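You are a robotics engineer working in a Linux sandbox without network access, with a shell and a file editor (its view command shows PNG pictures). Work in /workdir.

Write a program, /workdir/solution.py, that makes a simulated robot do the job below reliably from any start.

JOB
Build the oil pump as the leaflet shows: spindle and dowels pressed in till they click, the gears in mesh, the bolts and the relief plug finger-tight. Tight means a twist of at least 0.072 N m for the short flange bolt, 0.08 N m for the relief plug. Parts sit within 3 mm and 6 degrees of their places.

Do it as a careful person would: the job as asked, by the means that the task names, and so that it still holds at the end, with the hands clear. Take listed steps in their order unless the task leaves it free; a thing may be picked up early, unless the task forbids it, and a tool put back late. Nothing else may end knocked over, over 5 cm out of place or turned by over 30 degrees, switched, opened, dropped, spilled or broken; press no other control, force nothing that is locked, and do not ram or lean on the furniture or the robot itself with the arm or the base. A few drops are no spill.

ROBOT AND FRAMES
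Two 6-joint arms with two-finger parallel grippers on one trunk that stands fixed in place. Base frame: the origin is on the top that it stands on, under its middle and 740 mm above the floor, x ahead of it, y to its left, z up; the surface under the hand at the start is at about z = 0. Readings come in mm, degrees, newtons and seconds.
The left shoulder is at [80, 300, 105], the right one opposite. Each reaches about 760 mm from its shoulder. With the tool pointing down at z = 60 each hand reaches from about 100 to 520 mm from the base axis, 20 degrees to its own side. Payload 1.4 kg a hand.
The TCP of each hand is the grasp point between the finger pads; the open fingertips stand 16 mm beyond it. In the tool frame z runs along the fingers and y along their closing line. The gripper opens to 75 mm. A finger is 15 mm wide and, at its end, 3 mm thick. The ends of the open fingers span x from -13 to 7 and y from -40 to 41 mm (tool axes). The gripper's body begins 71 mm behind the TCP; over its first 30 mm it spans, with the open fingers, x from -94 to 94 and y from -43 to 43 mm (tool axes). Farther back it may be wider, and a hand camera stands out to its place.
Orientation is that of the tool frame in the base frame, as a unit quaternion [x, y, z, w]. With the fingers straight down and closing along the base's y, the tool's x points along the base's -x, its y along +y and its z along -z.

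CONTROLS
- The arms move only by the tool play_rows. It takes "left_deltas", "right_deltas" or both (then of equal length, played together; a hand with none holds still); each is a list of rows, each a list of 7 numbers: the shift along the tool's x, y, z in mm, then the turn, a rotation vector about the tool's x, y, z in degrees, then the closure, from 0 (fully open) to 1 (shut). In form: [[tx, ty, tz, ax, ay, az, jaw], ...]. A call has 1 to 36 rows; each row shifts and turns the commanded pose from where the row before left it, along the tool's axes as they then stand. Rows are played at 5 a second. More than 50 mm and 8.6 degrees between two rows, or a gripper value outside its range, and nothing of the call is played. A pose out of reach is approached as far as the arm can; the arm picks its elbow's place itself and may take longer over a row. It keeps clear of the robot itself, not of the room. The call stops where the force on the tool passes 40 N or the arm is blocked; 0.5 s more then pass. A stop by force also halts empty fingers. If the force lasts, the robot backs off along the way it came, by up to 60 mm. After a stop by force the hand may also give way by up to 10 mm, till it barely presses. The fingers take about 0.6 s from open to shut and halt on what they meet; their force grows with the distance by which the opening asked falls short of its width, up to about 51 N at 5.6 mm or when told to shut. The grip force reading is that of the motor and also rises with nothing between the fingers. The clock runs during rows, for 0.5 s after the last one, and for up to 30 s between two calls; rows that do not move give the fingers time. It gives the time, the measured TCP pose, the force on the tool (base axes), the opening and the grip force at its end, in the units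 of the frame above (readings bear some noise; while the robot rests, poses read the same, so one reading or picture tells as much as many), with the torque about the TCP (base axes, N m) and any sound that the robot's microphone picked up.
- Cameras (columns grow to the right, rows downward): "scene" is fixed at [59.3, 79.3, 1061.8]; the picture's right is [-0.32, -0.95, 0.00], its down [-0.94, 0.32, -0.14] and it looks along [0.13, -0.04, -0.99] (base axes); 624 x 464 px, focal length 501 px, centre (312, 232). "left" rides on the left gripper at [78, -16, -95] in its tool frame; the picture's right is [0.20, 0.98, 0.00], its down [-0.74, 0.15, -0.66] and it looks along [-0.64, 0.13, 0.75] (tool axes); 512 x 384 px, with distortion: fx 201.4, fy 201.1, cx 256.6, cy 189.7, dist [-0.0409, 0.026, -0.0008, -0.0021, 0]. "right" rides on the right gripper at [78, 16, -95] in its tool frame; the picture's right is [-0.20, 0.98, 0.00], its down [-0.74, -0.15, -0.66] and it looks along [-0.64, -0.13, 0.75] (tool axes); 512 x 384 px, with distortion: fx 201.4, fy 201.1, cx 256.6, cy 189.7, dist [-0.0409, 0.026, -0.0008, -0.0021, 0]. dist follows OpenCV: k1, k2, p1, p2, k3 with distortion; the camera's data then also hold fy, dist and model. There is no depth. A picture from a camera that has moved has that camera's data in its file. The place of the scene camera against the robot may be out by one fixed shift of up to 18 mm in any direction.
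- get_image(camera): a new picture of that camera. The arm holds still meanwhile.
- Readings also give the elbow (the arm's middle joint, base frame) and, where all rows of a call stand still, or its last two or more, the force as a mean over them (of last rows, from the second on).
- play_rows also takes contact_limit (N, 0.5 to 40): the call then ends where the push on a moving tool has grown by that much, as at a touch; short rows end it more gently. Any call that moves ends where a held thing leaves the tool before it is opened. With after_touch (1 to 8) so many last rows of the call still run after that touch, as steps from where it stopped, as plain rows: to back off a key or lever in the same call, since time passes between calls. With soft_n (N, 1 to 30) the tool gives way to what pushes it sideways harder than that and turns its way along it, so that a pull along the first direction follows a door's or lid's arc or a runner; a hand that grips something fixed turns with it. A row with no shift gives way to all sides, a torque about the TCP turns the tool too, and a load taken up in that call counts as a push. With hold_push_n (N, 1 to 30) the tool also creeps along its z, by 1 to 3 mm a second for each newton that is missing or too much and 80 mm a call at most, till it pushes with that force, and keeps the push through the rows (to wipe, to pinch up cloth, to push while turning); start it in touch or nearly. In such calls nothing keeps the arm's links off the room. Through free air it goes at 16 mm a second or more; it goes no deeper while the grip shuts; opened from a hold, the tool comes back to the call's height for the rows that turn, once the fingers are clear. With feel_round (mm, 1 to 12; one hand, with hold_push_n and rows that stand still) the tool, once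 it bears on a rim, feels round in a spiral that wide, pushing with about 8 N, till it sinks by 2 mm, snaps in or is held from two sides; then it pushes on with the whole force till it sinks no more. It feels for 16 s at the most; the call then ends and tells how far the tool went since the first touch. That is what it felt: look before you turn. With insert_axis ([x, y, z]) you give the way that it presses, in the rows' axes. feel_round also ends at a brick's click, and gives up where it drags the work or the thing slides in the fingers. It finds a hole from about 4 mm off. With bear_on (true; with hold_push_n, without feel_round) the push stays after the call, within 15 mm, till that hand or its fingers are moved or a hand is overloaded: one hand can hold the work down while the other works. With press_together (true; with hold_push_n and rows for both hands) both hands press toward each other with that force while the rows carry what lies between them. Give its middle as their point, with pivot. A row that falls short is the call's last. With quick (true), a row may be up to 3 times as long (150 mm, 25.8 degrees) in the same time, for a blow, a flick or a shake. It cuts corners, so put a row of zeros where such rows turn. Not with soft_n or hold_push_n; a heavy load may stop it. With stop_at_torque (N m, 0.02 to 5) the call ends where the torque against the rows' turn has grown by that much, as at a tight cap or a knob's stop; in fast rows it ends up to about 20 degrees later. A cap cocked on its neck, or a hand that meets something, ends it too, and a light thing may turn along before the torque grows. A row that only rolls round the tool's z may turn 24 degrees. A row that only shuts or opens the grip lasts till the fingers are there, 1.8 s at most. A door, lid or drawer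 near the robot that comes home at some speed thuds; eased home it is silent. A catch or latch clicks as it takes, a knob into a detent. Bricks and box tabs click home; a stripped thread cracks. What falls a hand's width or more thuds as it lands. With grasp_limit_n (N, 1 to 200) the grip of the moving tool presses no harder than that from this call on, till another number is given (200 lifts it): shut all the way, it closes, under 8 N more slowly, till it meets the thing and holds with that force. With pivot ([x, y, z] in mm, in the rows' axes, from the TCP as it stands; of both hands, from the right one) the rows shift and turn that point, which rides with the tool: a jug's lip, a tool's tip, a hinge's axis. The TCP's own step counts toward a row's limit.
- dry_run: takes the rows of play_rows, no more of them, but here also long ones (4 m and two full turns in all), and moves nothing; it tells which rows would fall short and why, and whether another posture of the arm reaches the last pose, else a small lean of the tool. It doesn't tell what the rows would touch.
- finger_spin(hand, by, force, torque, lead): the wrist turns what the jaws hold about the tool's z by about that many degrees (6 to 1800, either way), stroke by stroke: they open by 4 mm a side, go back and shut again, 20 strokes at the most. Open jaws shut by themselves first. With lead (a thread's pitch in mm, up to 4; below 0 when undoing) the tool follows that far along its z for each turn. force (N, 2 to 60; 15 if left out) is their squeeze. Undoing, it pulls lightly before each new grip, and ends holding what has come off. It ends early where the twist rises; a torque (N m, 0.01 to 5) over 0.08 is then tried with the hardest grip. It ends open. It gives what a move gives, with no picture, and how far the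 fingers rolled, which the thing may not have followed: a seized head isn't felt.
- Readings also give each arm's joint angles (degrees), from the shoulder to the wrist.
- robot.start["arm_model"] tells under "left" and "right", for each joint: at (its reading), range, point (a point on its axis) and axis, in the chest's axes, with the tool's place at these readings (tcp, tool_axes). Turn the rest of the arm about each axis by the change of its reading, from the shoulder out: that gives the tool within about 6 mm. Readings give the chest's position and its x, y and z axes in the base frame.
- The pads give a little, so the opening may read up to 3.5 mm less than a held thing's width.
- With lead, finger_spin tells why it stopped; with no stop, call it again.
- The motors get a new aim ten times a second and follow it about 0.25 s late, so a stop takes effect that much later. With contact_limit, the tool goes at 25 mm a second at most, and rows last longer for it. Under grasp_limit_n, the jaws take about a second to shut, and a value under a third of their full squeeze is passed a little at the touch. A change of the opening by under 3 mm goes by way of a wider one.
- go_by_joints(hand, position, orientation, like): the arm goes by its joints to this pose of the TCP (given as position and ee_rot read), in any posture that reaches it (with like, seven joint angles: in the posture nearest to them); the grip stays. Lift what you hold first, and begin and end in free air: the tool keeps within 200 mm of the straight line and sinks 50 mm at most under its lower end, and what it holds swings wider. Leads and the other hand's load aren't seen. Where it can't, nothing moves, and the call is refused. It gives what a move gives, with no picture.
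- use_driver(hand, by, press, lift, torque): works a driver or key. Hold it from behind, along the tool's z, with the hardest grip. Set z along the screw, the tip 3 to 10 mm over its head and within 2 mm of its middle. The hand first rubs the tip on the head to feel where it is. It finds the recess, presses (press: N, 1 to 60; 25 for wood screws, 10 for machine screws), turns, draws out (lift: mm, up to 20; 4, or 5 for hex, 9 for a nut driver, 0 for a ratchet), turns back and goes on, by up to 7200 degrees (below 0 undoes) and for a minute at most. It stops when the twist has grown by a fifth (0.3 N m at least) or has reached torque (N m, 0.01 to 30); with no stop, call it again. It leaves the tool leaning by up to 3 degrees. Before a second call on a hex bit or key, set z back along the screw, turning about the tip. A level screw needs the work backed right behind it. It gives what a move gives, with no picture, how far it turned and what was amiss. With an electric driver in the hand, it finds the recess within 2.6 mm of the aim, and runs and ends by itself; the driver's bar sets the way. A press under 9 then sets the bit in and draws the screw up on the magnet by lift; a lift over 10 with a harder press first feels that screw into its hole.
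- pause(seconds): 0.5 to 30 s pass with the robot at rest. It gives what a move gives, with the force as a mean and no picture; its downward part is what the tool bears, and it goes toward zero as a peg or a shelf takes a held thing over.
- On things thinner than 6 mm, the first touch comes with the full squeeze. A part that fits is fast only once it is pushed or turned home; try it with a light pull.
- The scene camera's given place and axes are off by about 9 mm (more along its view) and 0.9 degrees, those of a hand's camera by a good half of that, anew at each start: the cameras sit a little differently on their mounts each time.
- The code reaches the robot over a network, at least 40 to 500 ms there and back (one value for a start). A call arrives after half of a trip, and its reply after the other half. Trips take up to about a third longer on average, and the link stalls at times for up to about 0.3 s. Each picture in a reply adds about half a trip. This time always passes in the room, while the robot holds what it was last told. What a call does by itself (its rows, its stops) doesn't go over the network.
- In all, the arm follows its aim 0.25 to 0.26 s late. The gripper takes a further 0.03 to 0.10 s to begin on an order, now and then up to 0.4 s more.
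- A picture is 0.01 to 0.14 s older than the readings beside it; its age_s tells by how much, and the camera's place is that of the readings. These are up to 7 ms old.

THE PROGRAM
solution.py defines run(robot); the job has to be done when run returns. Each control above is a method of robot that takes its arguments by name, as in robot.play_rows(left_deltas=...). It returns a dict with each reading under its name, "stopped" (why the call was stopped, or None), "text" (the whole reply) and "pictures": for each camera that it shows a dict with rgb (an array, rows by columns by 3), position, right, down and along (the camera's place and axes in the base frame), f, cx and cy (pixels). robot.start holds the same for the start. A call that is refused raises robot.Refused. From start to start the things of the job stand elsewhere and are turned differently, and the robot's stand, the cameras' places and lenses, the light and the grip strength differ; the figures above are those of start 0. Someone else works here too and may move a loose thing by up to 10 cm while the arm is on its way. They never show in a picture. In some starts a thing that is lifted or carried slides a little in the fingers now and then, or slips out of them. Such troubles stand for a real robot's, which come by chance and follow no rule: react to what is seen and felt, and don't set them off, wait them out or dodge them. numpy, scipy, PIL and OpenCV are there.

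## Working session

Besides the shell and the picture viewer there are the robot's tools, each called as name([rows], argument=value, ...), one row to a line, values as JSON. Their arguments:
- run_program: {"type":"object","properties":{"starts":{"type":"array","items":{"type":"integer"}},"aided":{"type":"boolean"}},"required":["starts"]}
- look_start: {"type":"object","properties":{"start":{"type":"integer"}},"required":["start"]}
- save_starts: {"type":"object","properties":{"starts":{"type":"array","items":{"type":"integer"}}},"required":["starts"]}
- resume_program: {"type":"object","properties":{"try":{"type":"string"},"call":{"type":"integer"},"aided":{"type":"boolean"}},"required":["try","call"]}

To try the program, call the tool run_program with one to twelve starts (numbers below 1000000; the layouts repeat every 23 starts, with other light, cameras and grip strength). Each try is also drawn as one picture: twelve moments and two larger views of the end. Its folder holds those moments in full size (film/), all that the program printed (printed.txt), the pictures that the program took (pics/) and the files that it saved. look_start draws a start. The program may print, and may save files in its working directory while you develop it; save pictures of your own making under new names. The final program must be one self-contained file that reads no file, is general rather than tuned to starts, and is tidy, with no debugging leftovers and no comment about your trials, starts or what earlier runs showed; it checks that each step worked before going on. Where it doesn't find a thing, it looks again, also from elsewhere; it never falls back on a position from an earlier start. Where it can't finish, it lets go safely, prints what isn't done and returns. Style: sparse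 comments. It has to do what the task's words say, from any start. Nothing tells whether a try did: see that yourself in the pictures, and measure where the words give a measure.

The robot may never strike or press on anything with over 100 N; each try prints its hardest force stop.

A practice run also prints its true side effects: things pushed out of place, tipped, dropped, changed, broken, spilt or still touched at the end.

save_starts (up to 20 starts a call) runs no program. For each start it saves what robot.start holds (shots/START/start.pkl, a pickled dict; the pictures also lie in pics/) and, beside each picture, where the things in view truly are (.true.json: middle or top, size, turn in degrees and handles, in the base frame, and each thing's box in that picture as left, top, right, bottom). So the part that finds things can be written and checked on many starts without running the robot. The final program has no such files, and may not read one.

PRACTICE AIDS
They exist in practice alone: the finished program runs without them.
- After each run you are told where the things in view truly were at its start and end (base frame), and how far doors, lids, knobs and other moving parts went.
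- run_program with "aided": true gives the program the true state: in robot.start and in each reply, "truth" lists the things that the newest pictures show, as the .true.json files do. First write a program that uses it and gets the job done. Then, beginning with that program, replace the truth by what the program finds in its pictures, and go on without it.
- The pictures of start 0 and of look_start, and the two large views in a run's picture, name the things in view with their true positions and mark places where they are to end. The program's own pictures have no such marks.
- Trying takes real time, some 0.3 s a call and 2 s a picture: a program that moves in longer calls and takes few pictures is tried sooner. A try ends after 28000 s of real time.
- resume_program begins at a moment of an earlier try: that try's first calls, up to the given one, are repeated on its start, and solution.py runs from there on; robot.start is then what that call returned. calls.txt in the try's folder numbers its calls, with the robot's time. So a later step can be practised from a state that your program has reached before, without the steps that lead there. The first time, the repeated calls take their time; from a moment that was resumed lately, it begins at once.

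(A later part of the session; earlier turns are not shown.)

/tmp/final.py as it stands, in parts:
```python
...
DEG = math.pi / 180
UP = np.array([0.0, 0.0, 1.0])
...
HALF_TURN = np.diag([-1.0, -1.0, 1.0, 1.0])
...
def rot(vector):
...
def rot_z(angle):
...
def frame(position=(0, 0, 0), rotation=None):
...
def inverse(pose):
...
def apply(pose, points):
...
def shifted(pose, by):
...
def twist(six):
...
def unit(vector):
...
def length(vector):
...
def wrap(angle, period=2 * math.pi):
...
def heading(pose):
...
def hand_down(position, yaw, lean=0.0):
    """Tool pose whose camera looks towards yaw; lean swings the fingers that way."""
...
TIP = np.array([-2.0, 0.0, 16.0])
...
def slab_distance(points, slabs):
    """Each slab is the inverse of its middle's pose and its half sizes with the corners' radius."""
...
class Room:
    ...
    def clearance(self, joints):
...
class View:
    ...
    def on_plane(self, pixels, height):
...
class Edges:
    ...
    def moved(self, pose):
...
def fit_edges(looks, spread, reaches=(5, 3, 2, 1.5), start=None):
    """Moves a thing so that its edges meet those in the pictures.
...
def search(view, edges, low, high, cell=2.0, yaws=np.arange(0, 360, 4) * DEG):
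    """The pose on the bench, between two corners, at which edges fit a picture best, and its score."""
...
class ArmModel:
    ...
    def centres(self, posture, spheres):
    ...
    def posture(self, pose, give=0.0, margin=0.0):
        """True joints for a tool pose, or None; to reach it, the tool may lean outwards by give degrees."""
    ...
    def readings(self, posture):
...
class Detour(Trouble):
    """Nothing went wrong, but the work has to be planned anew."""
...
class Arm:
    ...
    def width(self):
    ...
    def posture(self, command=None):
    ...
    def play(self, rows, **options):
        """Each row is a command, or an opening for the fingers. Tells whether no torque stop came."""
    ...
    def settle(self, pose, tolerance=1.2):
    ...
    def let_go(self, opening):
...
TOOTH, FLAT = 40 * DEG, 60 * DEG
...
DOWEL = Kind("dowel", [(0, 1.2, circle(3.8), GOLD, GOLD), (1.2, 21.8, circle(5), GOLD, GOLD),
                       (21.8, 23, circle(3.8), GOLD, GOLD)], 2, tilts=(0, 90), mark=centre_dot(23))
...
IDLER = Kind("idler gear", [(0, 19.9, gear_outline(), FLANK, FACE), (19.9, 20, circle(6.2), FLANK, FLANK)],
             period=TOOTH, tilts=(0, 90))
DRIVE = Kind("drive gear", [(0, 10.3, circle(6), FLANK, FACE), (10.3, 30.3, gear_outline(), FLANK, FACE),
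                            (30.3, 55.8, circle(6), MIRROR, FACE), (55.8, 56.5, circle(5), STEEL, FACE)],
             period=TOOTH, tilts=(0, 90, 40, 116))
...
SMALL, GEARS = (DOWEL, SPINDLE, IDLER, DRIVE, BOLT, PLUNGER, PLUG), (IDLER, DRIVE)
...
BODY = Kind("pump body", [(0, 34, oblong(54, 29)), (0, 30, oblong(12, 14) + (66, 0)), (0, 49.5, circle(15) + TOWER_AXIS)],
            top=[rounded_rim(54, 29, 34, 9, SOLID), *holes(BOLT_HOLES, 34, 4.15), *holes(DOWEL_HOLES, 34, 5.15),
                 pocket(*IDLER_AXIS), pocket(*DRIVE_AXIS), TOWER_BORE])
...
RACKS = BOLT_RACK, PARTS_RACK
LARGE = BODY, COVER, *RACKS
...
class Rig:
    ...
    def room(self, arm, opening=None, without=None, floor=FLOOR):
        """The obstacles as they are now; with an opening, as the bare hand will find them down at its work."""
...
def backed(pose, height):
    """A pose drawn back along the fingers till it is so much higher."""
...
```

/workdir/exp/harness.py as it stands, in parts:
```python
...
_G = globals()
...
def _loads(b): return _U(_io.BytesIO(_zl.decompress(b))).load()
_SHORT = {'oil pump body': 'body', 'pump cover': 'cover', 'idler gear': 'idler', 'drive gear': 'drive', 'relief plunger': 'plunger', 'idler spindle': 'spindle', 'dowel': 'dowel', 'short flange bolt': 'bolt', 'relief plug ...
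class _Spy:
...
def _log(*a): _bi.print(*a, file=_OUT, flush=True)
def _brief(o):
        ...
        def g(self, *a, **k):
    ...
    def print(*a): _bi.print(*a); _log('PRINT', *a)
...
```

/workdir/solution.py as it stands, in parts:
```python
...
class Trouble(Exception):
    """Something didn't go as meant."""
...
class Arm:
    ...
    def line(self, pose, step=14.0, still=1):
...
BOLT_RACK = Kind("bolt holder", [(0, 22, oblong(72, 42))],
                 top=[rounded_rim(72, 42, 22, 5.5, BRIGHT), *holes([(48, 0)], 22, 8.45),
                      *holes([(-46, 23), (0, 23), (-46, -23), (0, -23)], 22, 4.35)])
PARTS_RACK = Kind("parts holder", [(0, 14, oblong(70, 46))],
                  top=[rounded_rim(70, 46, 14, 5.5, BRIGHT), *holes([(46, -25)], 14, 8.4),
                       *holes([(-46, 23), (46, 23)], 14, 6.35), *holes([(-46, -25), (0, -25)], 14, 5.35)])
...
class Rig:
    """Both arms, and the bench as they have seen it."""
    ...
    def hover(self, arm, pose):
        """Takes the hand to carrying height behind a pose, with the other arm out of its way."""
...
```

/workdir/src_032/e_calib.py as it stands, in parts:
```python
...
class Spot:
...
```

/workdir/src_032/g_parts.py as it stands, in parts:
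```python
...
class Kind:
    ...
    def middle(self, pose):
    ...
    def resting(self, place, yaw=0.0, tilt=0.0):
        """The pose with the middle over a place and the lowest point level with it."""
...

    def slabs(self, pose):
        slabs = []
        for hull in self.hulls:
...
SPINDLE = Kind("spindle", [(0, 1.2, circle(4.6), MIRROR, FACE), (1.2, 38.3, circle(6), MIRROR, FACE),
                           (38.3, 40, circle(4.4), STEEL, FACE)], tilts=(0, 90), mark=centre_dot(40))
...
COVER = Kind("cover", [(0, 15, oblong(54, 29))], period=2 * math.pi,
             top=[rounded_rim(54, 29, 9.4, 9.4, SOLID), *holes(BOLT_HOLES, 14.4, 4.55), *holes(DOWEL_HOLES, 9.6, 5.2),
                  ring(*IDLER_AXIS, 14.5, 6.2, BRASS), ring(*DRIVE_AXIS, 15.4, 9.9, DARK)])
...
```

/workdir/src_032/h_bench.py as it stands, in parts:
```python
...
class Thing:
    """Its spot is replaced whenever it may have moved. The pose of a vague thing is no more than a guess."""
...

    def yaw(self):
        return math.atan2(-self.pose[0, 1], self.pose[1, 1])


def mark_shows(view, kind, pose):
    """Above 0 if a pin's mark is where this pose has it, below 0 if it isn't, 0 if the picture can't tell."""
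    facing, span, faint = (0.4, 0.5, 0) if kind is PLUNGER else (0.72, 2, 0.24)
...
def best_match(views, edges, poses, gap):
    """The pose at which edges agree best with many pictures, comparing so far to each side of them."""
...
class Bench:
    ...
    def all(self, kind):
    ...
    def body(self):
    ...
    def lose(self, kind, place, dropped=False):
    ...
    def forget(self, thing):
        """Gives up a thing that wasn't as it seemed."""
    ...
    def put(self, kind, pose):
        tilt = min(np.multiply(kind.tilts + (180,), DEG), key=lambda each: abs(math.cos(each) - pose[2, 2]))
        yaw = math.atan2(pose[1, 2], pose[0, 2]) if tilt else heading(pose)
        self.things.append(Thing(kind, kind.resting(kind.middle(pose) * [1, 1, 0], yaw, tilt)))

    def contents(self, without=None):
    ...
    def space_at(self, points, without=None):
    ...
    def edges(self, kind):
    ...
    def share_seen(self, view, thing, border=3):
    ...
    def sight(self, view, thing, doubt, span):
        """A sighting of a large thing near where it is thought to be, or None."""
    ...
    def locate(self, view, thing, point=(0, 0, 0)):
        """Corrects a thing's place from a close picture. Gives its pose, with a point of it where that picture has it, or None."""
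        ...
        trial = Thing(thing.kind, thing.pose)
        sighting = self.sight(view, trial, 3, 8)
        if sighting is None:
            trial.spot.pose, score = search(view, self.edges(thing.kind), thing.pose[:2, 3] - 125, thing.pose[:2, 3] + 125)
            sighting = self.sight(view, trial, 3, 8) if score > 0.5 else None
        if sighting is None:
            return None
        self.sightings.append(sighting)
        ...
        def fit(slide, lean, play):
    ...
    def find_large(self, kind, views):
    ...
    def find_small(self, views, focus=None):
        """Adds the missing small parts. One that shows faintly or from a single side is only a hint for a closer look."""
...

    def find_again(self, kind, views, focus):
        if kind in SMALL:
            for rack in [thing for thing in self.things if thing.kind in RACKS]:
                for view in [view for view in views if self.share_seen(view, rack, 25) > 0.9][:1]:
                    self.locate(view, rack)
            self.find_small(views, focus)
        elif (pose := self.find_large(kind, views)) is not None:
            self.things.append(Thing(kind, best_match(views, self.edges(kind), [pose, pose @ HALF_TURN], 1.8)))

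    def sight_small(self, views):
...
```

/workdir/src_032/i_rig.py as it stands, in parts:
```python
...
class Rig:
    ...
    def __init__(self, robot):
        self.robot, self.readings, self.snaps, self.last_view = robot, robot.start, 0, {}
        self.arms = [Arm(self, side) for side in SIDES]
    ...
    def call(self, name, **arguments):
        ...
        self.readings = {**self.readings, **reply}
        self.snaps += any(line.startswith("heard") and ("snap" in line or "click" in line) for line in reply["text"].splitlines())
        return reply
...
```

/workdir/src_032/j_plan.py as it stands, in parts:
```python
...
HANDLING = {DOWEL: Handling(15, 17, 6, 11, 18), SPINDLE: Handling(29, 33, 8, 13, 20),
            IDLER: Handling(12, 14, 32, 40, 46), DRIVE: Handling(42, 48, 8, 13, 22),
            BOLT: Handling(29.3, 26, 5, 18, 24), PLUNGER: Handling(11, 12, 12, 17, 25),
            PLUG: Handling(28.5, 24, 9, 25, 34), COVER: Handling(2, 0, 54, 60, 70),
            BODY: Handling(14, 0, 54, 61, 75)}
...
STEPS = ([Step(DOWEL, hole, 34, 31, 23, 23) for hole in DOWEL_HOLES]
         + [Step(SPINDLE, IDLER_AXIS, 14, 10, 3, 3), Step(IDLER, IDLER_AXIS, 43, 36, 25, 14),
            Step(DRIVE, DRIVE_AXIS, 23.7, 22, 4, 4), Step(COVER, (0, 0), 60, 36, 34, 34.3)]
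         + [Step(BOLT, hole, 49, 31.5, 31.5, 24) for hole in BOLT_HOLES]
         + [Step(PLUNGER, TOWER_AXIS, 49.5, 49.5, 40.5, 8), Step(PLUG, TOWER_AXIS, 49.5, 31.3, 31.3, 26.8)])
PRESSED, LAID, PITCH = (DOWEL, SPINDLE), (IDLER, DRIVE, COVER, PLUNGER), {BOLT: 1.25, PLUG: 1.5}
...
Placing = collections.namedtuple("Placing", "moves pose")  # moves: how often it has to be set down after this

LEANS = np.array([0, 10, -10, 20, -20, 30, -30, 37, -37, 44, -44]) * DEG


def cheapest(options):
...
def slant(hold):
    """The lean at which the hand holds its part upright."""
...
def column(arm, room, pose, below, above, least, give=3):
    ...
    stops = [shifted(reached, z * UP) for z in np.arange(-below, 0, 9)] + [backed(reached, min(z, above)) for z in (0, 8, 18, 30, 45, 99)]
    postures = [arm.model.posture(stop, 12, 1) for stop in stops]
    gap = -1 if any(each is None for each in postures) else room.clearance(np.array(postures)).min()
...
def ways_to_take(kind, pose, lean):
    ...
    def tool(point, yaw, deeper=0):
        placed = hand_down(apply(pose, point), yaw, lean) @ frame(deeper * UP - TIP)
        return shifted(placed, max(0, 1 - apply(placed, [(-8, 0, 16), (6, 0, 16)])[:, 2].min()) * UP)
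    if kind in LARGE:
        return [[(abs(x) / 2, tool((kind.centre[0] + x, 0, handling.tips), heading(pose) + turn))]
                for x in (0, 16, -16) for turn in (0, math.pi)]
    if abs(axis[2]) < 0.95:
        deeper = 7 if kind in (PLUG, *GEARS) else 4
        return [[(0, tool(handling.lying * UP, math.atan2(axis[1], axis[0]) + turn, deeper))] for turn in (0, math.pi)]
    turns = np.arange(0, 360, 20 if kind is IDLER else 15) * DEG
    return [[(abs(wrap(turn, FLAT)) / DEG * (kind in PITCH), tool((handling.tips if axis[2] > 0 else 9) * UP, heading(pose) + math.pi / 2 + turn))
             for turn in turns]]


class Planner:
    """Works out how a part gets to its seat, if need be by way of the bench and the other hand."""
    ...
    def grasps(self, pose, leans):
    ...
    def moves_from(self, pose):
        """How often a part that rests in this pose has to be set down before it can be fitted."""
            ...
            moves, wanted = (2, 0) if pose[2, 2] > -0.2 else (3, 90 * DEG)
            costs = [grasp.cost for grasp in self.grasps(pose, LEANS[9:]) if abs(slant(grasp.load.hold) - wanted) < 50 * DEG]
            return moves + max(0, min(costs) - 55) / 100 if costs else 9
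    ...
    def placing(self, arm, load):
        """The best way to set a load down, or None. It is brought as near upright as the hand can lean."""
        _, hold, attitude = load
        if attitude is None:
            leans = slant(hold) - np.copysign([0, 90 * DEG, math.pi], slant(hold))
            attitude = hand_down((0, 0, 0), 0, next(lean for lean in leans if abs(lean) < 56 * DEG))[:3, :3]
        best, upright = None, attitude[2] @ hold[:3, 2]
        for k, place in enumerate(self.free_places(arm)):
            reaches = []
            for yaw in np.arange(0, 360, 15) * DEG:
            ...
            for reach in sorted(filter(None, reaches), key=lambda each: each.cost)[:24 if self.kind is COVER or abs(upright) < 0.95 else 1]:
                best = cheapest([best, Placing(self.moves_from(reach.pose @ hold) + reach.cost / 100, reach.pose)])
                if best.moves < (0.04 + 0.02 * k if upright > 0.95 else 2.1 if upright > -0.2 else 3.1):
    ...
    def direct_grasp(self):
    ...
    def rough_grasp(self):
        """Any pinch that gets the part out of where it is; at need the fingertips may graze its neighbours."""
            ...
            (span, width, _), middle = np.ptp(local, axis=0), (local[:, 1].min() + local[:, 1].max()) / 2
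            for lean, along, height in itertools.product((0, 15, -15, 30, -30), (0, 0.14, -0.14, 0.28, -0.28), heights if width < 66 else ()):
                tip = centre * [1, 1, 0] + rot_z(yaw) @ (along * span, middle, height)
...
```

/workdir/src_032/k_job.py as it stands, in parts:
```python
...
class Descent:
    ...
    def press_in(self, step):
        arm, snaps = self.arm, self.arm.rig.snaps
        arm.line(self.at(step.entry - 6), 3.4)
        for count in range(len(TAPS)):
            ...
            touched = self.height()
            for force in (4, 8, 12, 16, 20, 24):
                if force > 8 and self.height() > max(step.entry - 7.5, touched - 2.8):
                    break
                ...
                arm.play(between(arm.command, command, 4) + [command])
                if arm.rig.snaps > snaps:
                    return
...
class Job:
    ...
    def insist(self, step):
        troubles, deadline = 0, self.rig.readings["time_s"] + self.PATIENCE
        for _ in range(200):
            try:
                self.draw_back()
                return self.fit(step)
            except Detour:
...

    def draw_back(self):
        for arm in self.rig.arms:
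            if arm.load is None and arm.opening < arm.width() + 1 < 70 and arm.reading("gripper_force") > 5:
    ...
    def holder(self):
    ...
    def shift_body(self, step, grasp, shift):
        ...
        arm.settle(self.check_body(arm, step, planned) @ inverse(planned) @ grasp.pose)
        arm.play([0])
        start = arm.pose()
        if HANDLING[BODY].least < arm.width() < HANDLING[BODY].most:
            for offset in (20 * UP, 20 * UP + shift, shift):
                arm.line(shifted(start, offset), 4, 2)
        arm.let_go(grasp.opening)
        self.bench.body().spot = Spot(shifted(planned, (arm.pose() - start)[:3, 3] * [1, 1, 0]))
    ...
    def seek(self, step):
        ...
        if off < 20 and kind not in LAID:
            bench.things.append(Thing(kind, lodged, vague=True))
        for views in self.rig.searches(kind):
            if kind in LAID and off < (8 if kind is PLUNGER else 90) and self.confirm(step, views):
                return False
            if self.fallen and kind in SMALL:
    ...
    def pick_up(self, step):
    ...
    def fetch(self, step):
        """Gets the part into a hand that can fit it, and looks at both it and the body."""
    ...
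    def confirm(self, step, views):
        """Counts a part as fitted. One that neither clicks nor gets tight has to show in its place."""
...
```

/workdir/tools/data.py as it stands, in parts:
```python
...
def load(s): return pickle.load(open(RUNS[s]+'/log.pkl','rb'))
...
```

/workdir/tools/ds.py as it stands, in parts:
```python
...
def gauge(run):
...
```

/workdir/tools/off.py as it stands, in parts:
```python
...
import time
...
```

```bash
cd /workdir; python - <<'E'
import re
def sub(f,a,b,n=1):
    s=open('src/'+f).read();assert s.count(a)==n,(f,a,s.count(a));open('src/'+f,'w').write(s.replace(a,b))
# clicks
sub('i_rig.py',"self.robot, self.readings, self.snaps, self.last_view = robot, robot.start, 0, {}","self.robot, self.readings, self.clicked, self.last_view = robot, robot.start, False, {}")
sub('i_rig.py',"self.snaps += any(","self.clicked |= any(")
sub('k_job.py',"        arm, snaps = self.arm, self.arm.rig.snaps\n","        arm = self.arm\n")
sub('k_job.py',"""            for force in (4, 8, 12, 16, 20, 24):
                if force > 8""","""            for force in (4, 8, 12, 16, 20, 24):
                if force > 8""")
sub('k_job.py',"if arm.rig.snaps > snaps:","if arm.rig.clicked:")
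sub('k_job.py',"""        troubles, deadline = 0, self.rig.readings["time_s"] + self.PATIENCE
        for _ in range(200):
            try:
                self.draw_back()
""","""        troubles, deadline, self.rig.clicked = 0, self.rig.readings["time_s"] + self.PATIENCE, False
        for _ in range(200):
            try:
                if self.is_fast(step):
                    return self.leave_fast(step)
                self.draw_back()
""")
sub('k_job.py',"""    def draw_back(self):
""","""    def is_fast(self, step):
        return step.kind in PRESSED and self.rig.clicked

    def leave_fast(self, step):
        \"\"\"A pin that clicked during a mishap is home all the same; pulling on it would lift the pump body.\"\"\"
        if arm := self.holder():
            arm.let_go(HANDLING[step.kind].release)
        self.bench.things = [thing for thing in self.bench.things if not (thing.kind is step.kind and thing.vague)]
        self.bench.dropped_at = None
        self.confirm(step, ())

    def draw_back(self):
""")
sub('k_job.py',"""        arm.play([0])
        if not least < arm.width() < most:
            self.bench.forget(thing)""","""        arm.play([0])
        if self.is_fast(step):
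            arm.let_go(opening)
            raise Detour("it has clicked home")
        if not least < arm.width() < most:
            self.bench.forget(thing)""")
# rough leans
sub('j_plan.py',"itertools.product((0, 15, -15, 30, -30), (0, 0.14, -0.14, 0.28, -0.28), heights if width < 66 else ()):","itertools.product(ROUGH_LEANS, (0, 0.14, -0.14, 0.28, -0.28), heights if width < 66 else ()):")
sub('j_plan.py',"44, -44]) * DEG\n","44, -44]) * DEG\nROUGH_LEANS = 0, 15, -15, 30, -30, 44, -44\n")
# flips
sub('h_bench.py',"""        tilt = min(np.multiply(kind.tilts + (180,), DEG), key=lambda each: abs(math.cos(each) - pose[2, 2]))
        yaw = math.atan2(pose[1, 2], pose[0, 2]) if tilt else heading(pose)
        self.things.append(Thing(kind, kind.resting(kind.middle(pose) * [1, 1, 0], yaw, tilt)))
""","""        self.things.append(Thing(kind, kind.settled(pose)))
""")
sub('g_parts.py',"""    def slabs(self, pose):
        slabs = []""","""    def settled(self, pose):
        \"\"\"How it comes to rest on the mat when let go in a pose.\"\"\"
        tilt = min(np.multiply(self.tilts + (180,), DEG), key=lambda each: abs(math.cos(each) - pose[2, 2]))
        return self.resting(self.middle(pose) * [1, 1, 0], math.atan2(pose[1, 2], pose[0, 2]) if tilt else heading(pose), tilt)

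    def slabs(self, pose):
        slabs = []""")
sub('j_plan.py',"""            leans = slant(hold) - np.copysign([0, 90 * DEG, math.pi], slant(hold))
            attitude = hand_down((0, 0, 0), 0, next(lean for lean in leans if abs(lean) < 56 * DEG))[:3, :3]
""","""            stood, laid, upended = slant(hold) / DEG - np.copysign([0, 90, 180], slant(hold))
            lean = stood if abs(stood) < 56 else np.clip(laid, -36, 36) if abs(laid) < 62 else upended
            attitude = hand_down((0, 0, 0), 0, lean * DEG)[:3, :3]
""")
sub('j_plan.py',"Placing(self.moves_from(reach.pose @ hold) + reach.cost / 100","Placing(self.moves_from(self.kind.settled(reach.pose @ hold)) + reach.cost / 100")
sub('j_plan.py',"if abs(slant(grasp.load.hold) - wanted) < 50 * DEG]","if abs(abs(slant(grasp.load.hold)) - wanted) < 50 * DEG]")
E
cd tools; cat > o124.py <<'E'
exec(open('off.py').read())
B=raw_bench('033_start124');rig=mkrig(B)
th=B.all(SPINDLE)[0];pl=Planner(rig,STEPS[2],th)
for k in range(14):
    t=time.time();g=pl.rough_grasp();q=g.arm.model.posture(g.pose);print('R',round(g.cost),_brief(g.pose),round(slant(g.load.hold)/DEG),round(pl.wide[g.arm].clearance(q),1),round(time.time()-t));g.arm.barred.append(g.pose)
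    if abs(slant(g.load.hold))>40*DEG: p=Planner(rig,STEPS[2],th).placing(g.arm,g.load);print('    placing',p and (p.moves,_brief(p.pose)))
E
cat > o130.py <<'E'
exec(open('off.py').read())
B=raw_bench('033_start130');rig=mkrig(B);B.things.remove(B.all(COVER)[0])
ims=[]
for ns in [(276,279,282),(294,297,300)]:
    views=[raw_view('033_start130',n,B,75) for n in ns];focus=np.array([320.,225,0]);t=time.time();hits=[]
    for v in views:
        for turn in [(a,0,0) for a in (18,-18,36,-36,54,-54)]+[(0,a,0) for a in (16,-16,32,-32)]:
            tipped=frame(rotation=rot(np.multiply(turn,DEG)));tipped=shifted(tipped,-apply(tipped,COVER.corners)[:,2].min()*UP)
            pose,score=search(v,COVER.edges.moved(tipped),focus[:2]-80,focus[:2]+80);hits.append((score,pose@tipped,v.n,turn))
    print(time.time()-t)
    for score,pose,n,turn in sorted(hits,key=lambda h:-h[0])[:6]:
        vs=[v for v in views if unit(v.pose[:3,3]-pose[:3,3])@pose[:3,2]>0.3]
        move,_,found=fit_edges([(v,inverse(v.pose)@pose,COVER.edges) for v in vs],[6,6,6,.15,.15,.15],(9,7,5,4,3,2,1.5))
        print(round(score,2),n,turn,_brief(pose),len(vs),_brief(pose@twist(move)),round(found,2))
print(_brief(B.body()))
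E
(python o124.py > /tmp/o124.txt 2>&1 &); python o132.py | cut -c1-120 | grep -v "^\["; python o130.py; while pgrep -f o124.py >/dev/null; do sleep 1; done; cat /tmp/o124.txt
```

```text
left [ 0.26  0.14 -0.11  0.79  0.47  0.97] [ 5.35 -0.28 -1.86]
right [-0.01  0.01 -0.22 -1.65  0.72  3.52] [-5.35  0.28  0.07]
(370, 240) [('l', -180, 2), ('l', -170, 12), ('l', 170, 12), ('l', -160, 22), ('l', 160, 22), ('l', -150, 33), ('l', 150
    left 136 (np.float64(2.0), '<127.1 10.9 8.7 y9.3 t80.0>')
    left -136 (np.float64(2.04), '<155.7 49.8 8.7 y-32.7 t80.0>')
    right -136 (np.float64(2.04), '<139.8 74.3 8.6 y60.0 t80.0>')
    left 143 (np.float64(2.16), '<135.5 -10.5 11.1 y166.3 t73.0>')
    left -143 (np.float64(2.12), '<177.8 27.8 11.1 y-45.0 t73.0>')
    right -143 (np.float64(2.01), '<119.5 74.5 11.2 y69.6 t73.0>')
2.047189950942993
(130, -90) [('l', -180, 0), ('r', -180, 0), ('l', -170, 10), ('r', -170, 11), ('l', 170, 14), ('r', 170, 13), ('l', -160
    left -136 (np.float64(2.0), '<370.0 251.3 8.6 y16.7 t80.0>')
    right -136 (np.float64(2.02), '<119.8 114.3 8.7 y54.3 t80.0>')
    left -143 (np.float64(2.02), '<152.8 110.6 11.1 y32.5 t73.0>')
    right -143 (np.float64(2.02), '<120.6 97.2 11.1 y58.7 t73.0>')
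    left -150 (np.float64(2.0), '<155.3 69.1 13.4 y26.6 t66.0>')
    right -150 (np.float64(2.0), '<152.7 -110.1 13.4 y-20.2 t66.0>')
3.477539539337158
(120, 0) [('l', -180, 3), ('r', 180, 3), ('l', -170, 10), ('r', -170, 10), ('l', 170, 13), ('r', 170, 13), ('l', -160, 2
    left -136 (np.float64(2.0), '<158.0 -12.0 8.7 y-39.3 t80.0>')
    right -136 (np.float64(2.02), '<119.8 74.3 8.7 y54.3 t80.0>')
    left 136 (np.float64(2.0), '<132.9 50.9 8.6 y1.7 t80.0>')
    left -143 (np.float64(2.0), '<137.8 -32.2 11.1 y2.5 t73.0>')
    right -143 (np.float64(2.04), '<117.8 52.2 11.1 y-2.5 t73.0>')
    left 143 (np.float64(2.0), '<147.2 10.6 11.1 y31.3 t73.0>')
2.3229050636291504
17.579238176345825
0.83 276 (-36, 0, 0) <336.0 247.0 17.0 y0.0 t36.0> 3 <336.6 247.0 19.0 y-1.6 t42.5> 0.68
0.79 279 (-36, 0, 0) <338.0 249.0 17.0 y0.0 t36.0> 3 <336.6 247.0 19.0 y-1.6 t42.5> 0.68
0.76 276 (-54, 0, 0) <336.0 247.0 23.5 y-4.0 t54.0> 2 <336.4 247.1 19.2 y-1.6 t42.3> 0.81
0.68 276 (-18, 0, 0) <336.0 247.0 9.0 y0.0 t18.0> 3 <336.6 247.0 19.0 y-1.6 t42.4> 0.68
0.62 276 (0, 16, 0) <334.0 257.0 14.9 y-8.0 t16.0> 3 <336.5 247.1 19.0 y-1.6 t42.3> 0.68
0.59 276 (0, -16, 0) <340.0 257.0 14.9 y4.0 t16.0> 3 <336.6 247.1 19.0 y-1.6 t42.3> 0.68
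20.309350728988647
0.79 294 (-36, 0, 0) <326.0 243.0 17.0 y0.0 t36.0> 2 <326.1 243.4 18.9 y1.4 t39.9> 0.81
0.76 297 (-36, 0, 0) <328.0 245.0 17.0 y4.0 t36.0> 2 <326.1 243.4 18.9 y1.4 t39.9> 0.81
0.7 294 (-54, 0, 0) <326.0 243.0 23.5 y0.0 t54.0> 2 <326.1 243.4 19.0 y1.4 t40.0> 0.8
0.69 294 (-18, 0, 0) <326.0 245.0 9.0 y0.0 t18.0> 3 <326.2 243.4 19.0 y1.4 t39.9> 0.63
0.66 294 (0, 16, 0) <324.0 251.0 14.9 y-4.0 t16.0> 3 <326.2 243.4 19.0 y1.4 t39.9> 0.63
0.59 294 (36, 0, 0) <326.0 263.0 17.0 y8.0 t36.0> 3 <325.2 259.0 16.3 y6.9 t25.7> 0.19
pump body<333.3 201.9 0.0 y-1.4 t0.0>
R 33 <104.6 371.5 33.0 y-86.6 t0.0> 0 0.7 1
R 35 <106.7 373.6 30.0 y-176.6 t15.0> -15 2.8 1
R 42 <105.7 379.6 28.9 y-101.6 t30.0> -30 1.5 1
R 42 <110.1 370.7 28.9 y153.4 t30.0> -30 -0.5 1
R 42 <110.6 372.2 28.9 y168.4 t30.0> -30 4.3 1
R 47 <104.3 375.7 36.0 y-86.6 t15.0> -15 -1.1 2
R 57 <109.9 372.4 30.0 y168.4 t15.0> -15 -0.2 5
R 57 <104.6 371.5 45.0 y-86.6 t0.0> 0 1.8 5
R 58 <106.7 373.6 18.0 y-176.6 t15.0> -15 2.6 6
R 58 <106.6 373.0 18.0 y168.4 t15.0> -15 -0.5 7
R 59 <106.7 373.6 42.0 y-176.6 t15.0> -15 2.9 6
R 60 <104.1 379.7 37.9 y-86.6 t30.0> -30 0.6 9
R 62 <105.6 378.9 27.0 y-101.6 t15.0> -15 -1.4 9
R 65 <108.8 382.1 28.9 y-116.6 t30.0> -30 1.2 11
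```

```bash
cd /workdir/tools; cat > o124b.py <<'E'
exec(open('off.py').read())
B=raw_bench('033_start124');rig=mkrig(B);arm=rig.arms[0]
th=B.all(SPINDLE)[0];room=rig.room(arm,24,th)
for yaw,lean,along,h in [(0,-44,3,20),(3,-44,0,29),(15,-44,3,20),(0,-30,0,35),(0,-37,0,29),(0,-50,0,29)]:
    tool=hand_down(th.pose[:3,3]+rot_z(yaw*DEG)@(along,0,h),yaw*DEG,lean*DEG)@frame(-TIP)
    qs=[arm.model.posture(backed(tool,z),12,1) for z in (0,8,18,30,45,76)]
    print(yaw,lean,[q is not None and round(float(room.clearance(q)),1) for q in qs],qs[0]/DEG)
    P=arm.model.centres(qs[0],room.spheres);r=room.spheres[:,4];m=room.spheres[:,0]>=1
    d=slab_distance(P[m],room.slabs)-r[m];print('   slab',d.min().round(1),room.spheres[m][d.argmin()],'floor',(P[m][:,2]-r[m])[r[m]>=4].min().round(1))
    t,hd=room.spheres[:,0]<=1,room.spheres[:,0]==6;g=length(P[hd][:,None]-P[t][None])-r[hd][:,None]-r[t];i,j=np.unravel_index(g.argmin(),g.shape);print('   own',g.min().round(1),room.spheres[hd][i],room.spheres[t][j])
E
python o124b.py
```

```text
0 -44 [4.0, 4.9, 5.8, 8.6, 12.3, False] [ 20.02  16.76 133.44  73.07  13.84 -14.61]
   slab 8.3 [  6. -55. -44. -66.  20.] floor 20.7
   own 6.1 [   6.   86.  -16. -103.   19.] [ 1.  0.  0. 60. 33.]
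3 -44 [3.1, 3.5, 5.3, 9.0, 10.6, False] [ 22.32  15.23 132.72  75.44  13.4  -14.05]
   slab 17.3 [  6. -55. -44. -66.  20.] floor 29.7
   own 4.2 [   6.   86.  -16. -103.   19.] [  1.   0.   0. 105.  33.]
15 -44 [4.2, 4.7, 6.5, 10.3, 12.6, False] [ 30.14  19.18 130.15  74.7   10.66 -10.81]
   slab 8.2 [  6. -55. -44. -66.  20.] floor 20.7
   own 6.3 [   6.   86.  -16. -103.   19.] [  1.   0.   0. 105.  33.]
0 -30 [3.7, 4.7, 4.8, 6.2, 9.7, False] [ 23.33  -1.89 137.34  73.51  11.57 -20.4 ]
   slab 21.3 [  6.    4.5 -13.5  14.    2. ] floor 45.2
   own 5.4 [   6.   86.  -16. -103.   19.] [ 1.  0.  0. 60. 33.]
0 -37 [3.2, 4.0, 4.5, 6.5, 10.8, False] [ 21.6    6.87 135.83  73.36  12.92 -17.46]
   slab 22.0 [  6.    4.5 -13.5  14.    2. ] floor 34.5
   own 4.4 [   6.   86.  -16. -103.   19.] [ 1.  0.  0. 60. 33.]
0 -50 [3.0, 4.1, 6.9, 10.7, False, False] [ 19.43  21.23 131.35  76.8   14.83 -12.7 ]
   slab 7.0 [  6. -62. -30. -82.  25.] floor 21.0
   own 4.0 [   6.   86.  -16. -103.   19.] [  1.   0.   0. 105.  33.]
```

```bash
cd /workdir; grep -n "spot.pose\|FLAT_MOVES\|\[0, 1, 5\]" src/e_calib.py; python - <<'E'
def sub(f,a,b,n=1):
    s=open('src/'+f).read();assert s.count(a)==n,(f,a,s.count(a));open('src/'+f,'w').write(s.replace(a,b))
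sub('j_plan.py',"postures = [arm.model.posture(stop, 12, 1) for stop in stops]","postures = [arm.model.posture(stop, 4 * give, 1) for stop in stops]")
sub('j_plan.py',"placed = hand_down(apply(pose, point), yaw, lean) @","placed = hand_down(point, yaw, lean) @")
sub('j_plan.py',"""        return [[(abs(x) / 2, tool((kind.centre[0] + x, 0, handling.tips), heading(pose) + turn))]
                for x in (0, 16, -16) for turn in (0, math.pi)]
""","""        slope = pose[2, 1]  # of a propped cover, whose lower finger has to stay off the mat
        return [[(abs(x) / 2, pose @ tool((kind.centre[0] + x, 7 * slope, handling.tips + 2 * abs(slope)), turn))]
                for x in (0, 16, -16) for turn in (0, math.pi)]
""")
sub('j_plan.py',"tool(handling.lying * UP, math.atan2(axis[1], axis[0]) + turn, deeper))] for turn in (0, math.pi)]","tool(apply(pose, handling.lying * UP), math.atan2(axis[1], axis[0]) + turn, deeper))] for turn in (0, math.pi)]")
sub('j_plan.py',"""    turns = np.arange(0, 360, 20 if kind is IDLER else 15) * DEG
    return [[(abs(wrap(turn, FLAT)) / DEG * (kind in PITCH), tool((handling.tips if axis[2] > 0 else 9) * UP, heading(pose) + math.pi / 2 + turn))
             for turn in turns]]
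""","""    turns, point = np.arange(0, 360, 20 if kind is IDLER else 15) * DEG, apply(pose, (handling.tips if axis[2] > 0 else 9) * UP)
    return [[(abs(wrap(turn, FLAT)) / DEG * (kind in PITCH), tool(point, heading(pose) + math.pi / 2 + turn)) for turn in turns]]
""")
sub('h_bench.py',"""    def yaw(self):
        return math.atan2(-self.pose[0, 1], self.pose[1, 1])
""","""    def yaw(self):
        return math.atan2(-self.pose[0, 1], self.pose[1, 1])

    def is_propped(self):
        return self.kind is COVER and self.tilt() > 0.001
""")
sub('h_bench.py',"""        sighting = self.sight(view, trial, 3, 8)
        if sighting is None:
            trial.spot.pose, score""","""        sighting = self.sight(view, trial, 3, 8)
        if sighting and thing.is_propped():
            thing.spot = Spot(view.pose @ sighting.pose)
            return thing.pose
        if sighting is None:
            trial.spot.pose, score""")
sub('h_bench.py',"""    def find_again(self, kind, views, focus):
        if kind in SMALL:
            for rack in [thing for thing in self.things if thing.kind in RACKS]:
                for view in [view for view in views if self.share_seen(view, rack, 25) > 0.9][:1]:
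                    self.locate(view, rack)
            self.find_small(views, focus)
        elif (pose := self.find_large(kind, views)) is not None:
            self.things.append(Thing(kind, best_match(views, self.edges(kind), [pose, pose @ HALF_TURN], 1.8)))
""","""    def fit_cover(self, views, pose):
        \"\"\"The share of the cover's edges that close pictures show near a pose, and its pose with tilt and height left free.\"\"\"
        looks = [(view, inverse(view.pose) @ pose, COVER.edges) for view in views if self.share_seen(view, Thing(COVER, pose)) > 0.5
                 and length(eye := apply(inverse(pose), view.pose[:3, 3])) < min(330, 2 * eye[2])]
        if not looks:
            return 0, pose
        move, _, found = fit_edges(looks, [6, 6, 6, 0.15, 0.15, 0.15], (9, 7, 5, 4, 3, 2, 1.5))
        return found, pose @ twist(move)

    def propped_poses(self, views, place):
        \"\"\"The likeliest poses near a place for a cover that has fallen onto something.\"\"\"
        turns = [(roll, 0, 0) for roll in (20, -20, 42, -42)] + [(0, pitch, 0) for pitch in (16, -16, 32, -32)]
        tipped = [frame(rotation=rot(np.multiply(turn, DEG))) for turn in turns]
        tipped = [frame(42 * UP)] + [shifted(pose, -apply(pose, COVER.corners)[:, 2].min() * UP) for pose in tipped]
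        close, hits = sorted(views, key=lambda view: length(view.on_plane(view.centre, 0) - place))[:3], []
        for view, lie in itertools.product(close, tipped):
            pose, score = search(view, COVER.edges.moved(lie), place[:2] - 110, place[:2] + 110, 2.5, np.arange(0, 360, 6) * DEG)
            hits.append((score, pose @ lie))
        return [pose for score, pose in sorted(hits, key=lambda hit: -hit[0])[:5] if score > 0.55]

    def find_cover(self, views, focus, flat):
        \"\"\"The cover's pose, or None, given what the search for a flat one has found.\"\"\"
        places = [thing.middle() for thing in self.things if thing.kind in LARGE] if focus is None else [focus]
        guesses = [pose for place in places for pose in self.propped_poses(views, place)] if flat is None else [flat]
        found, pose = max((self.fit_cover(views, guess @ turn) for guess in guesses for turn in (frame(), HALF_TURN)),
                          key=lambda fit: fit[0], default=(0, None))
        if found < 0.66 or flat is not None and pose[2, 3] < 4:
            return flat
        seated = any(length(pose[:3, 3] - body.pose[:3, 3] - 34 * UP) < 5 for body in self.all(BODY))
        return None if seated else pose

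    def find_again(self, kind, views, focus):
        for other in [thing for thing in self.things if thing.kind in RACKS or kind is COVER and thing.kind is BODY]:
            for view in [view for view in views if self.share_seen(view, other, 25) > 0.9][:1]:
                self.locate(view, other)
        if kind in SMALL:
            return self.find_small(views, focus)
        if (pose := self.find_large(kind, views)) is not None:
            pose = best_match(views, self.edges(kind), [pose, pose @ HALF_TURN], 1.8)
        if kind is COVER:
            pose = self.find_cover(views, focus, pose)
        if pose is not None:
            self.things.append(Thing(kind, pose))
""")
sub('k_job.py',"""        if attitude is None:
            least, most = HANDLING[kind].least, HANDLING[kind].most
            arm.settle(pose)
        else:
            least, most = min(HANDLING[kind].least, 15), 72
            arm.settle""","""        least, most = (HANDLING[kind].least, HANDLING[kind].most) if attitude is None else (min(HANDLING[kind].least, 15), 72)
        if attitude is None and not thing.is_propped():
            arm.settle(pose)
        else:
            arm.settle""")
E
cd tools; cat > o130.py <<'E'
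exec(open('off.py').read())
for ns,focus in [((276,279,282),np.array([320.,225,90])),((294,297,300),np.array([333.,200,40])),((338,341,344,348,351,354,357,360,363,366),None)]:
    B=raw_bench('033_start130');rig=mkrig(B)
    B.things=[t for t in B.things if t.kind not in (COVER,DOWEL,SPINDLE,IDLER,DRIVE)];B.fitted=[(s.kind,frame((*s.place,s.seat))) for s in STEPS[:5]]
    views=[raw_view('033_start130',n,B,75) for n in ns];t=time.time()
    B.find_again(COVER,views,focus);print(ns,_brief(B.all(COVER)),_brief(B.body()),round(time.time()-t))
    if B.all(COVER):
        pl=Planner(rig,STEPS[5],B.all(COVER)[0]);print('  ',len(list(pl.grasps(pl.thing.pose,LEANS))),_brief(pl.direct_grasp()))
E
grep -l "find_again cover" ../runs/0{26,27,28,29,31}_*/out.txt | tr '\n' ' '; (python o124.py > /tmp/o124.txt 2>&1 &); python o130.py;  while pgrep -f o124.py >/dev/null; do sleep 1; done; cat /tmp/o124.txt
```

```text
103:    n, planar = len(ERROR_MEAN), [0, 1, 5]
113:            off = inverse(camera @ s.pose) @ s.spot.pose
115:            slide = carried(frame(rotation=s.spot.pose[:3, :3].T))[:, planar]
116:            slope = np.hstack([carried(inverse(s.spot.pose)) @ gains * ERROR_SPREAD, -slide])
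126:            spot.pose = frame(spot.pose[:3, 3] + [x, y, 0], rot_z(turn) @ spot.pose[:3, :3])
../runs/026_start47/out.txt ../runs/026_start48/out.txt ../runs/026_start49/out.txt ../runs/026_start59/out.txt ../runs/026_start60/out.txt ../runs/026_start63/out.txt ../runs/028_start76/out.txt ../runs/028_start79/out.txt ../runs/028_start83/out.txt ../runs/029_start86/out.txt ../runs/029_start88/out.txt ../runs/029_start90/out.txt ../runs/029_start92/out.txt ../runs/029_start94/out.txt ../runs/029_start96/out.txt (276, 279, 282) [cover<336.4 247.1 19.2 y-1.6 t42.3>] pump body<333.3 201.9 0.0 y-1.4 t0.0> 16
   14 [8.81 cover<336.4 247.1 19.2 y-1.6 t42.3> left <334.6 256.7 36.7 y178.4 t42.3> 75 hold(-2.0 0.0 19.3 s-0.0 y-180.0)]
(294, 297, 300) [cover<326.1 243.4 18.9 y1.4 t39.9>] pump body<336.3 196.4 0.0 y1.1 t0.0> 17
   16 [7.23 cover<326.1 243.4 18.9 y1.4 t39.9> left <323.9 252.3 36.6 y-178.6 t39.9> 75 hold(-2.0 0.0 19.3 s0.0 y180.0)]
(338, 341, 344, 348, 351, 354, 357, 360, 363, 366) [] pump body<333.3 201.8 0.0 y-1.4 t0.0> 47
R 33 <104.6 371.5 33.0 y-86.6 t0.0> 0 0.7 1
R 35 <106.7 373.6 30.0 y-176.6 t15.0> -15 2.8 1
R 42 <105.7 379.6 28.9 y-101.6 t30.0> -30 1.5 2
R 42 <110.1 370.7 28.9 y153.4 t30.0> -30 -0.5 1
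R 42 <110.6 372.2 28.9 y168.4 t30.0> -30 4.3 2
R 47 <104.3 375.7 36.0 y-86.6 t15.0> -15 -1.1 3
R 49 <113.7 376.5 26.9 y-161.6 t44.0> -44 2.2 4
    placing (np.float64(0.13902881924762073), '<100.5 101.9 26.9 y-11.6 t44.0>')
R 49 <106.4 382.9 26.9 y-101.6 t44.0> -44 6.9 3
    placing (np.float64(0.13902881924761795), '<100.5 101.9 26.9 y-11.6 t44.0>')
R 49 <112.6 378.8 26.9 y-146.6 t44.0> -44 2.2 4
    placing (np.float64(0.13902881924762014), '<100.5 101.9 26.9 y-11.6 t44.0>')
R 49 <108.8 382.1 26.9 y-116.6 t44.0> -44 6.8 3
    placing (np.float64(0.13902881924762098), '<100.5 101.9 26.9 y-11.6 t44.0>')
R 49 <114.1 374.0 26.9 y-176.6 t44.0> -44 2.3 3
    placing (np.float64(0.027384206686114992), '<289.4 189.7 26.9 y-86.6 t44.0>')
R 49 <113.1 369.1 26.9 y153.4 t44.0> -44 2.2 3
    placing (np.float64(0.13902881924762145), '<100.5 101.9 26.9 y-11.6 t44.0>')
R 49 <114.0 371.5 26.9 y168.4 t44.0> -44 2.2 3
    placing (np.float64(0.1390288192476192), '<100.5 101.9 26.9 y-11.6 t44.0>')
R 49 <110.9 380.7 26.9 y-131.6 t44.0> -44 2.2 3
    placing (np.float64(0.13902881924762334), '<100.5 101.9 26.9 y-11.6 t44.0>')
```

```bash
cd /workdir; python - <<'E'
def sub(f,a,b,n=1):
    s=open('src/'+f).read();assert s.count(a)==n,(f,a,s.count(a));open('src/'+f,'w').write(s.replace(a,b))
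sub('h_bench.py',"""        places = [thing.middle() for thing in self.things if thing.kind in LARGE] if focus is None else [focus]
        guesses = [pose for place in places for pose in self.propped_poses(views, place)] if flat is None else [flat]
""","""        guesses = [flat] if flat is not None else [] if focus is None else self.propped_poses(views, focus)
""")
sub('k_job.py',"""            bench.things.append(Thing(kind, lodged, vague=True))
        for views in""","""            bench.things.append(Thing(kind, lodged, vague=True))
        if self.fallen and kind is COVER:
            bench.hints[kind][:0] = [thing.middle() for prop in (*RACKS, BODY) for thing in bench.all(prop)]
        for views in""")
E
cat > exp/e35.py <<'E'

_run2=run
def run(robot):
    names={t['name']:t['centre'] for t in robot.start['truth']};b=tuple(int(x) for x in names['oil pump body'][:2])
    _G['PATIENCE']=430
    call=Rig.call
    def call_(self,name,**a):
        r=call(self,name,**a)
        if 'heard: snap' in r['text']: _log('INJECT slip at snap'); r={**r,'stopped':'the held thing left the tool'}
        return r
    Rig.call=call_
    if b==(233,122): _G['SKIP']=(0,1);_G['UPTO']=4
    elif b==(359,-33):
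        _G['UPTO']=1;te=tell_ends;st=[0];sd=Job.set_down;pk=Job.pick_up
        def pk_(self,step):
            if not st[0]:
                st[0]=1;_G['tell_ends']=lambda *a:None
                for t in self.bench.all(DOWEL): t.spot=Spot(DOWEL.resting(t.middle()*[1,1,0],0,math.pi))
            return pk(self,step)
        def sd_(self,arm,step):
            sd(self,arm,step);st[0]+=1
            if st[0]==3: _G['tell_ends']=lambda t,v:te(t,v) if t.middle()[0]>70 else None
        Job.pick_up,Job.set_down=pk_,sd_
    else:
        _G['SKIP']=(0,1,2,3,4);_G['UPTO']=6;fetch=Job.fetch
        props=[(BODY,[(0,47,0),(0,-47,0)],36),(BOLT_RACK,[(0,55,0),(0,-55,0)],24),(BODY,[(-10,12,70),(-10,-12,70)],38)] if b==(368,199) else [(PARTS_RACK,[(20,70,60),(20,-70,60),(-20,70,120)],16),(BODY,[(-12,52,8),(-12,-52,-8)],45),(BODY,[(0,60,90),(0,-60,90),(-80,0,0)],36)]
        def fetch_(self,step):
            if not props: return fetch(self,step)
            arm=self.holder() or self.pick_up(step)
            if arm.load.attitude is not None: return fetch(self,step)
            kind,opts,z=props.pop(0);P=self.bench.all(kind)[0]
            ts=[P.pose@frame((x,y,z),rot_z(a*DEG+h)) for x,y,a in opts for h in (0,math.pi)]
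            ts=[t for t in sorted(ts,key=lambda t:-self.bench.space_at(apply(t,COVER.corners)*[1,1,0],P).min()) if arm.model.posture(t@inverse(arm.load.hold),3,5) is not None]
            if not ts: raise Detour('no prop')
            t=ts[0]@inverse(arm.load.hold);self.rig.hover(arm,t);arm.line(t,8,2);arm.let_go(75);_log('INJECT prop',kind.name)
            self.bench.lose(COVER,t[:3,3],dropped=True);raise Trouble('injected')
        Job.fetch=fetch_
    _run2(robot)
E
cat src/*.py exp/harness.py exp/e35.py > solution.py; python -c "exec(open('solution.py').read())"
cat > tools/c35.py <<'E'
exec(open('off.py').read())
for f in sorted(glob.glob('../runs/02[689]_*/out.txt')):
    run=f.split('/')[-2];pics=[];cnt=0
    for l in open(f):
        if m:=re.match(r'\s+(\d+) PIC',l): pics.append(int(m[1]))
        elif l.startswith(('!','>')): pics=[]
        elif 'find_again cover' in l:
            ns,pics=pics,[]
            if not 0<len(ns)<4 or cnt>2: continue
            cnt+=1
            try:
                vs=[fetch(run,n) for n in ns];B=vs[-1][0].bench;views=[v for _,v,_ in vs]
                T=[t for v in views for t in v.truth if t['name']=='pump cover']
                focus=np.mean([v.on_plane(v.centre,0) for v in views],0);B.find_again(COVER,views,focus)
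                print(run,ns[0],_brief(B.all(COVER)),'truth',T and (apply(gauge(run),T[0]['centre']).round().tolist(),T[0].get('yaw'),T[0].get('tilt')),flush=True)
            except Exception as e: print(run,ns,'ERR',repr(e)[:80],flush=True)
E
cd tools; nohup python c35.py > /tmp/c35.txt 2>&1 &
cd /workdir
```

```text
(no output)
```

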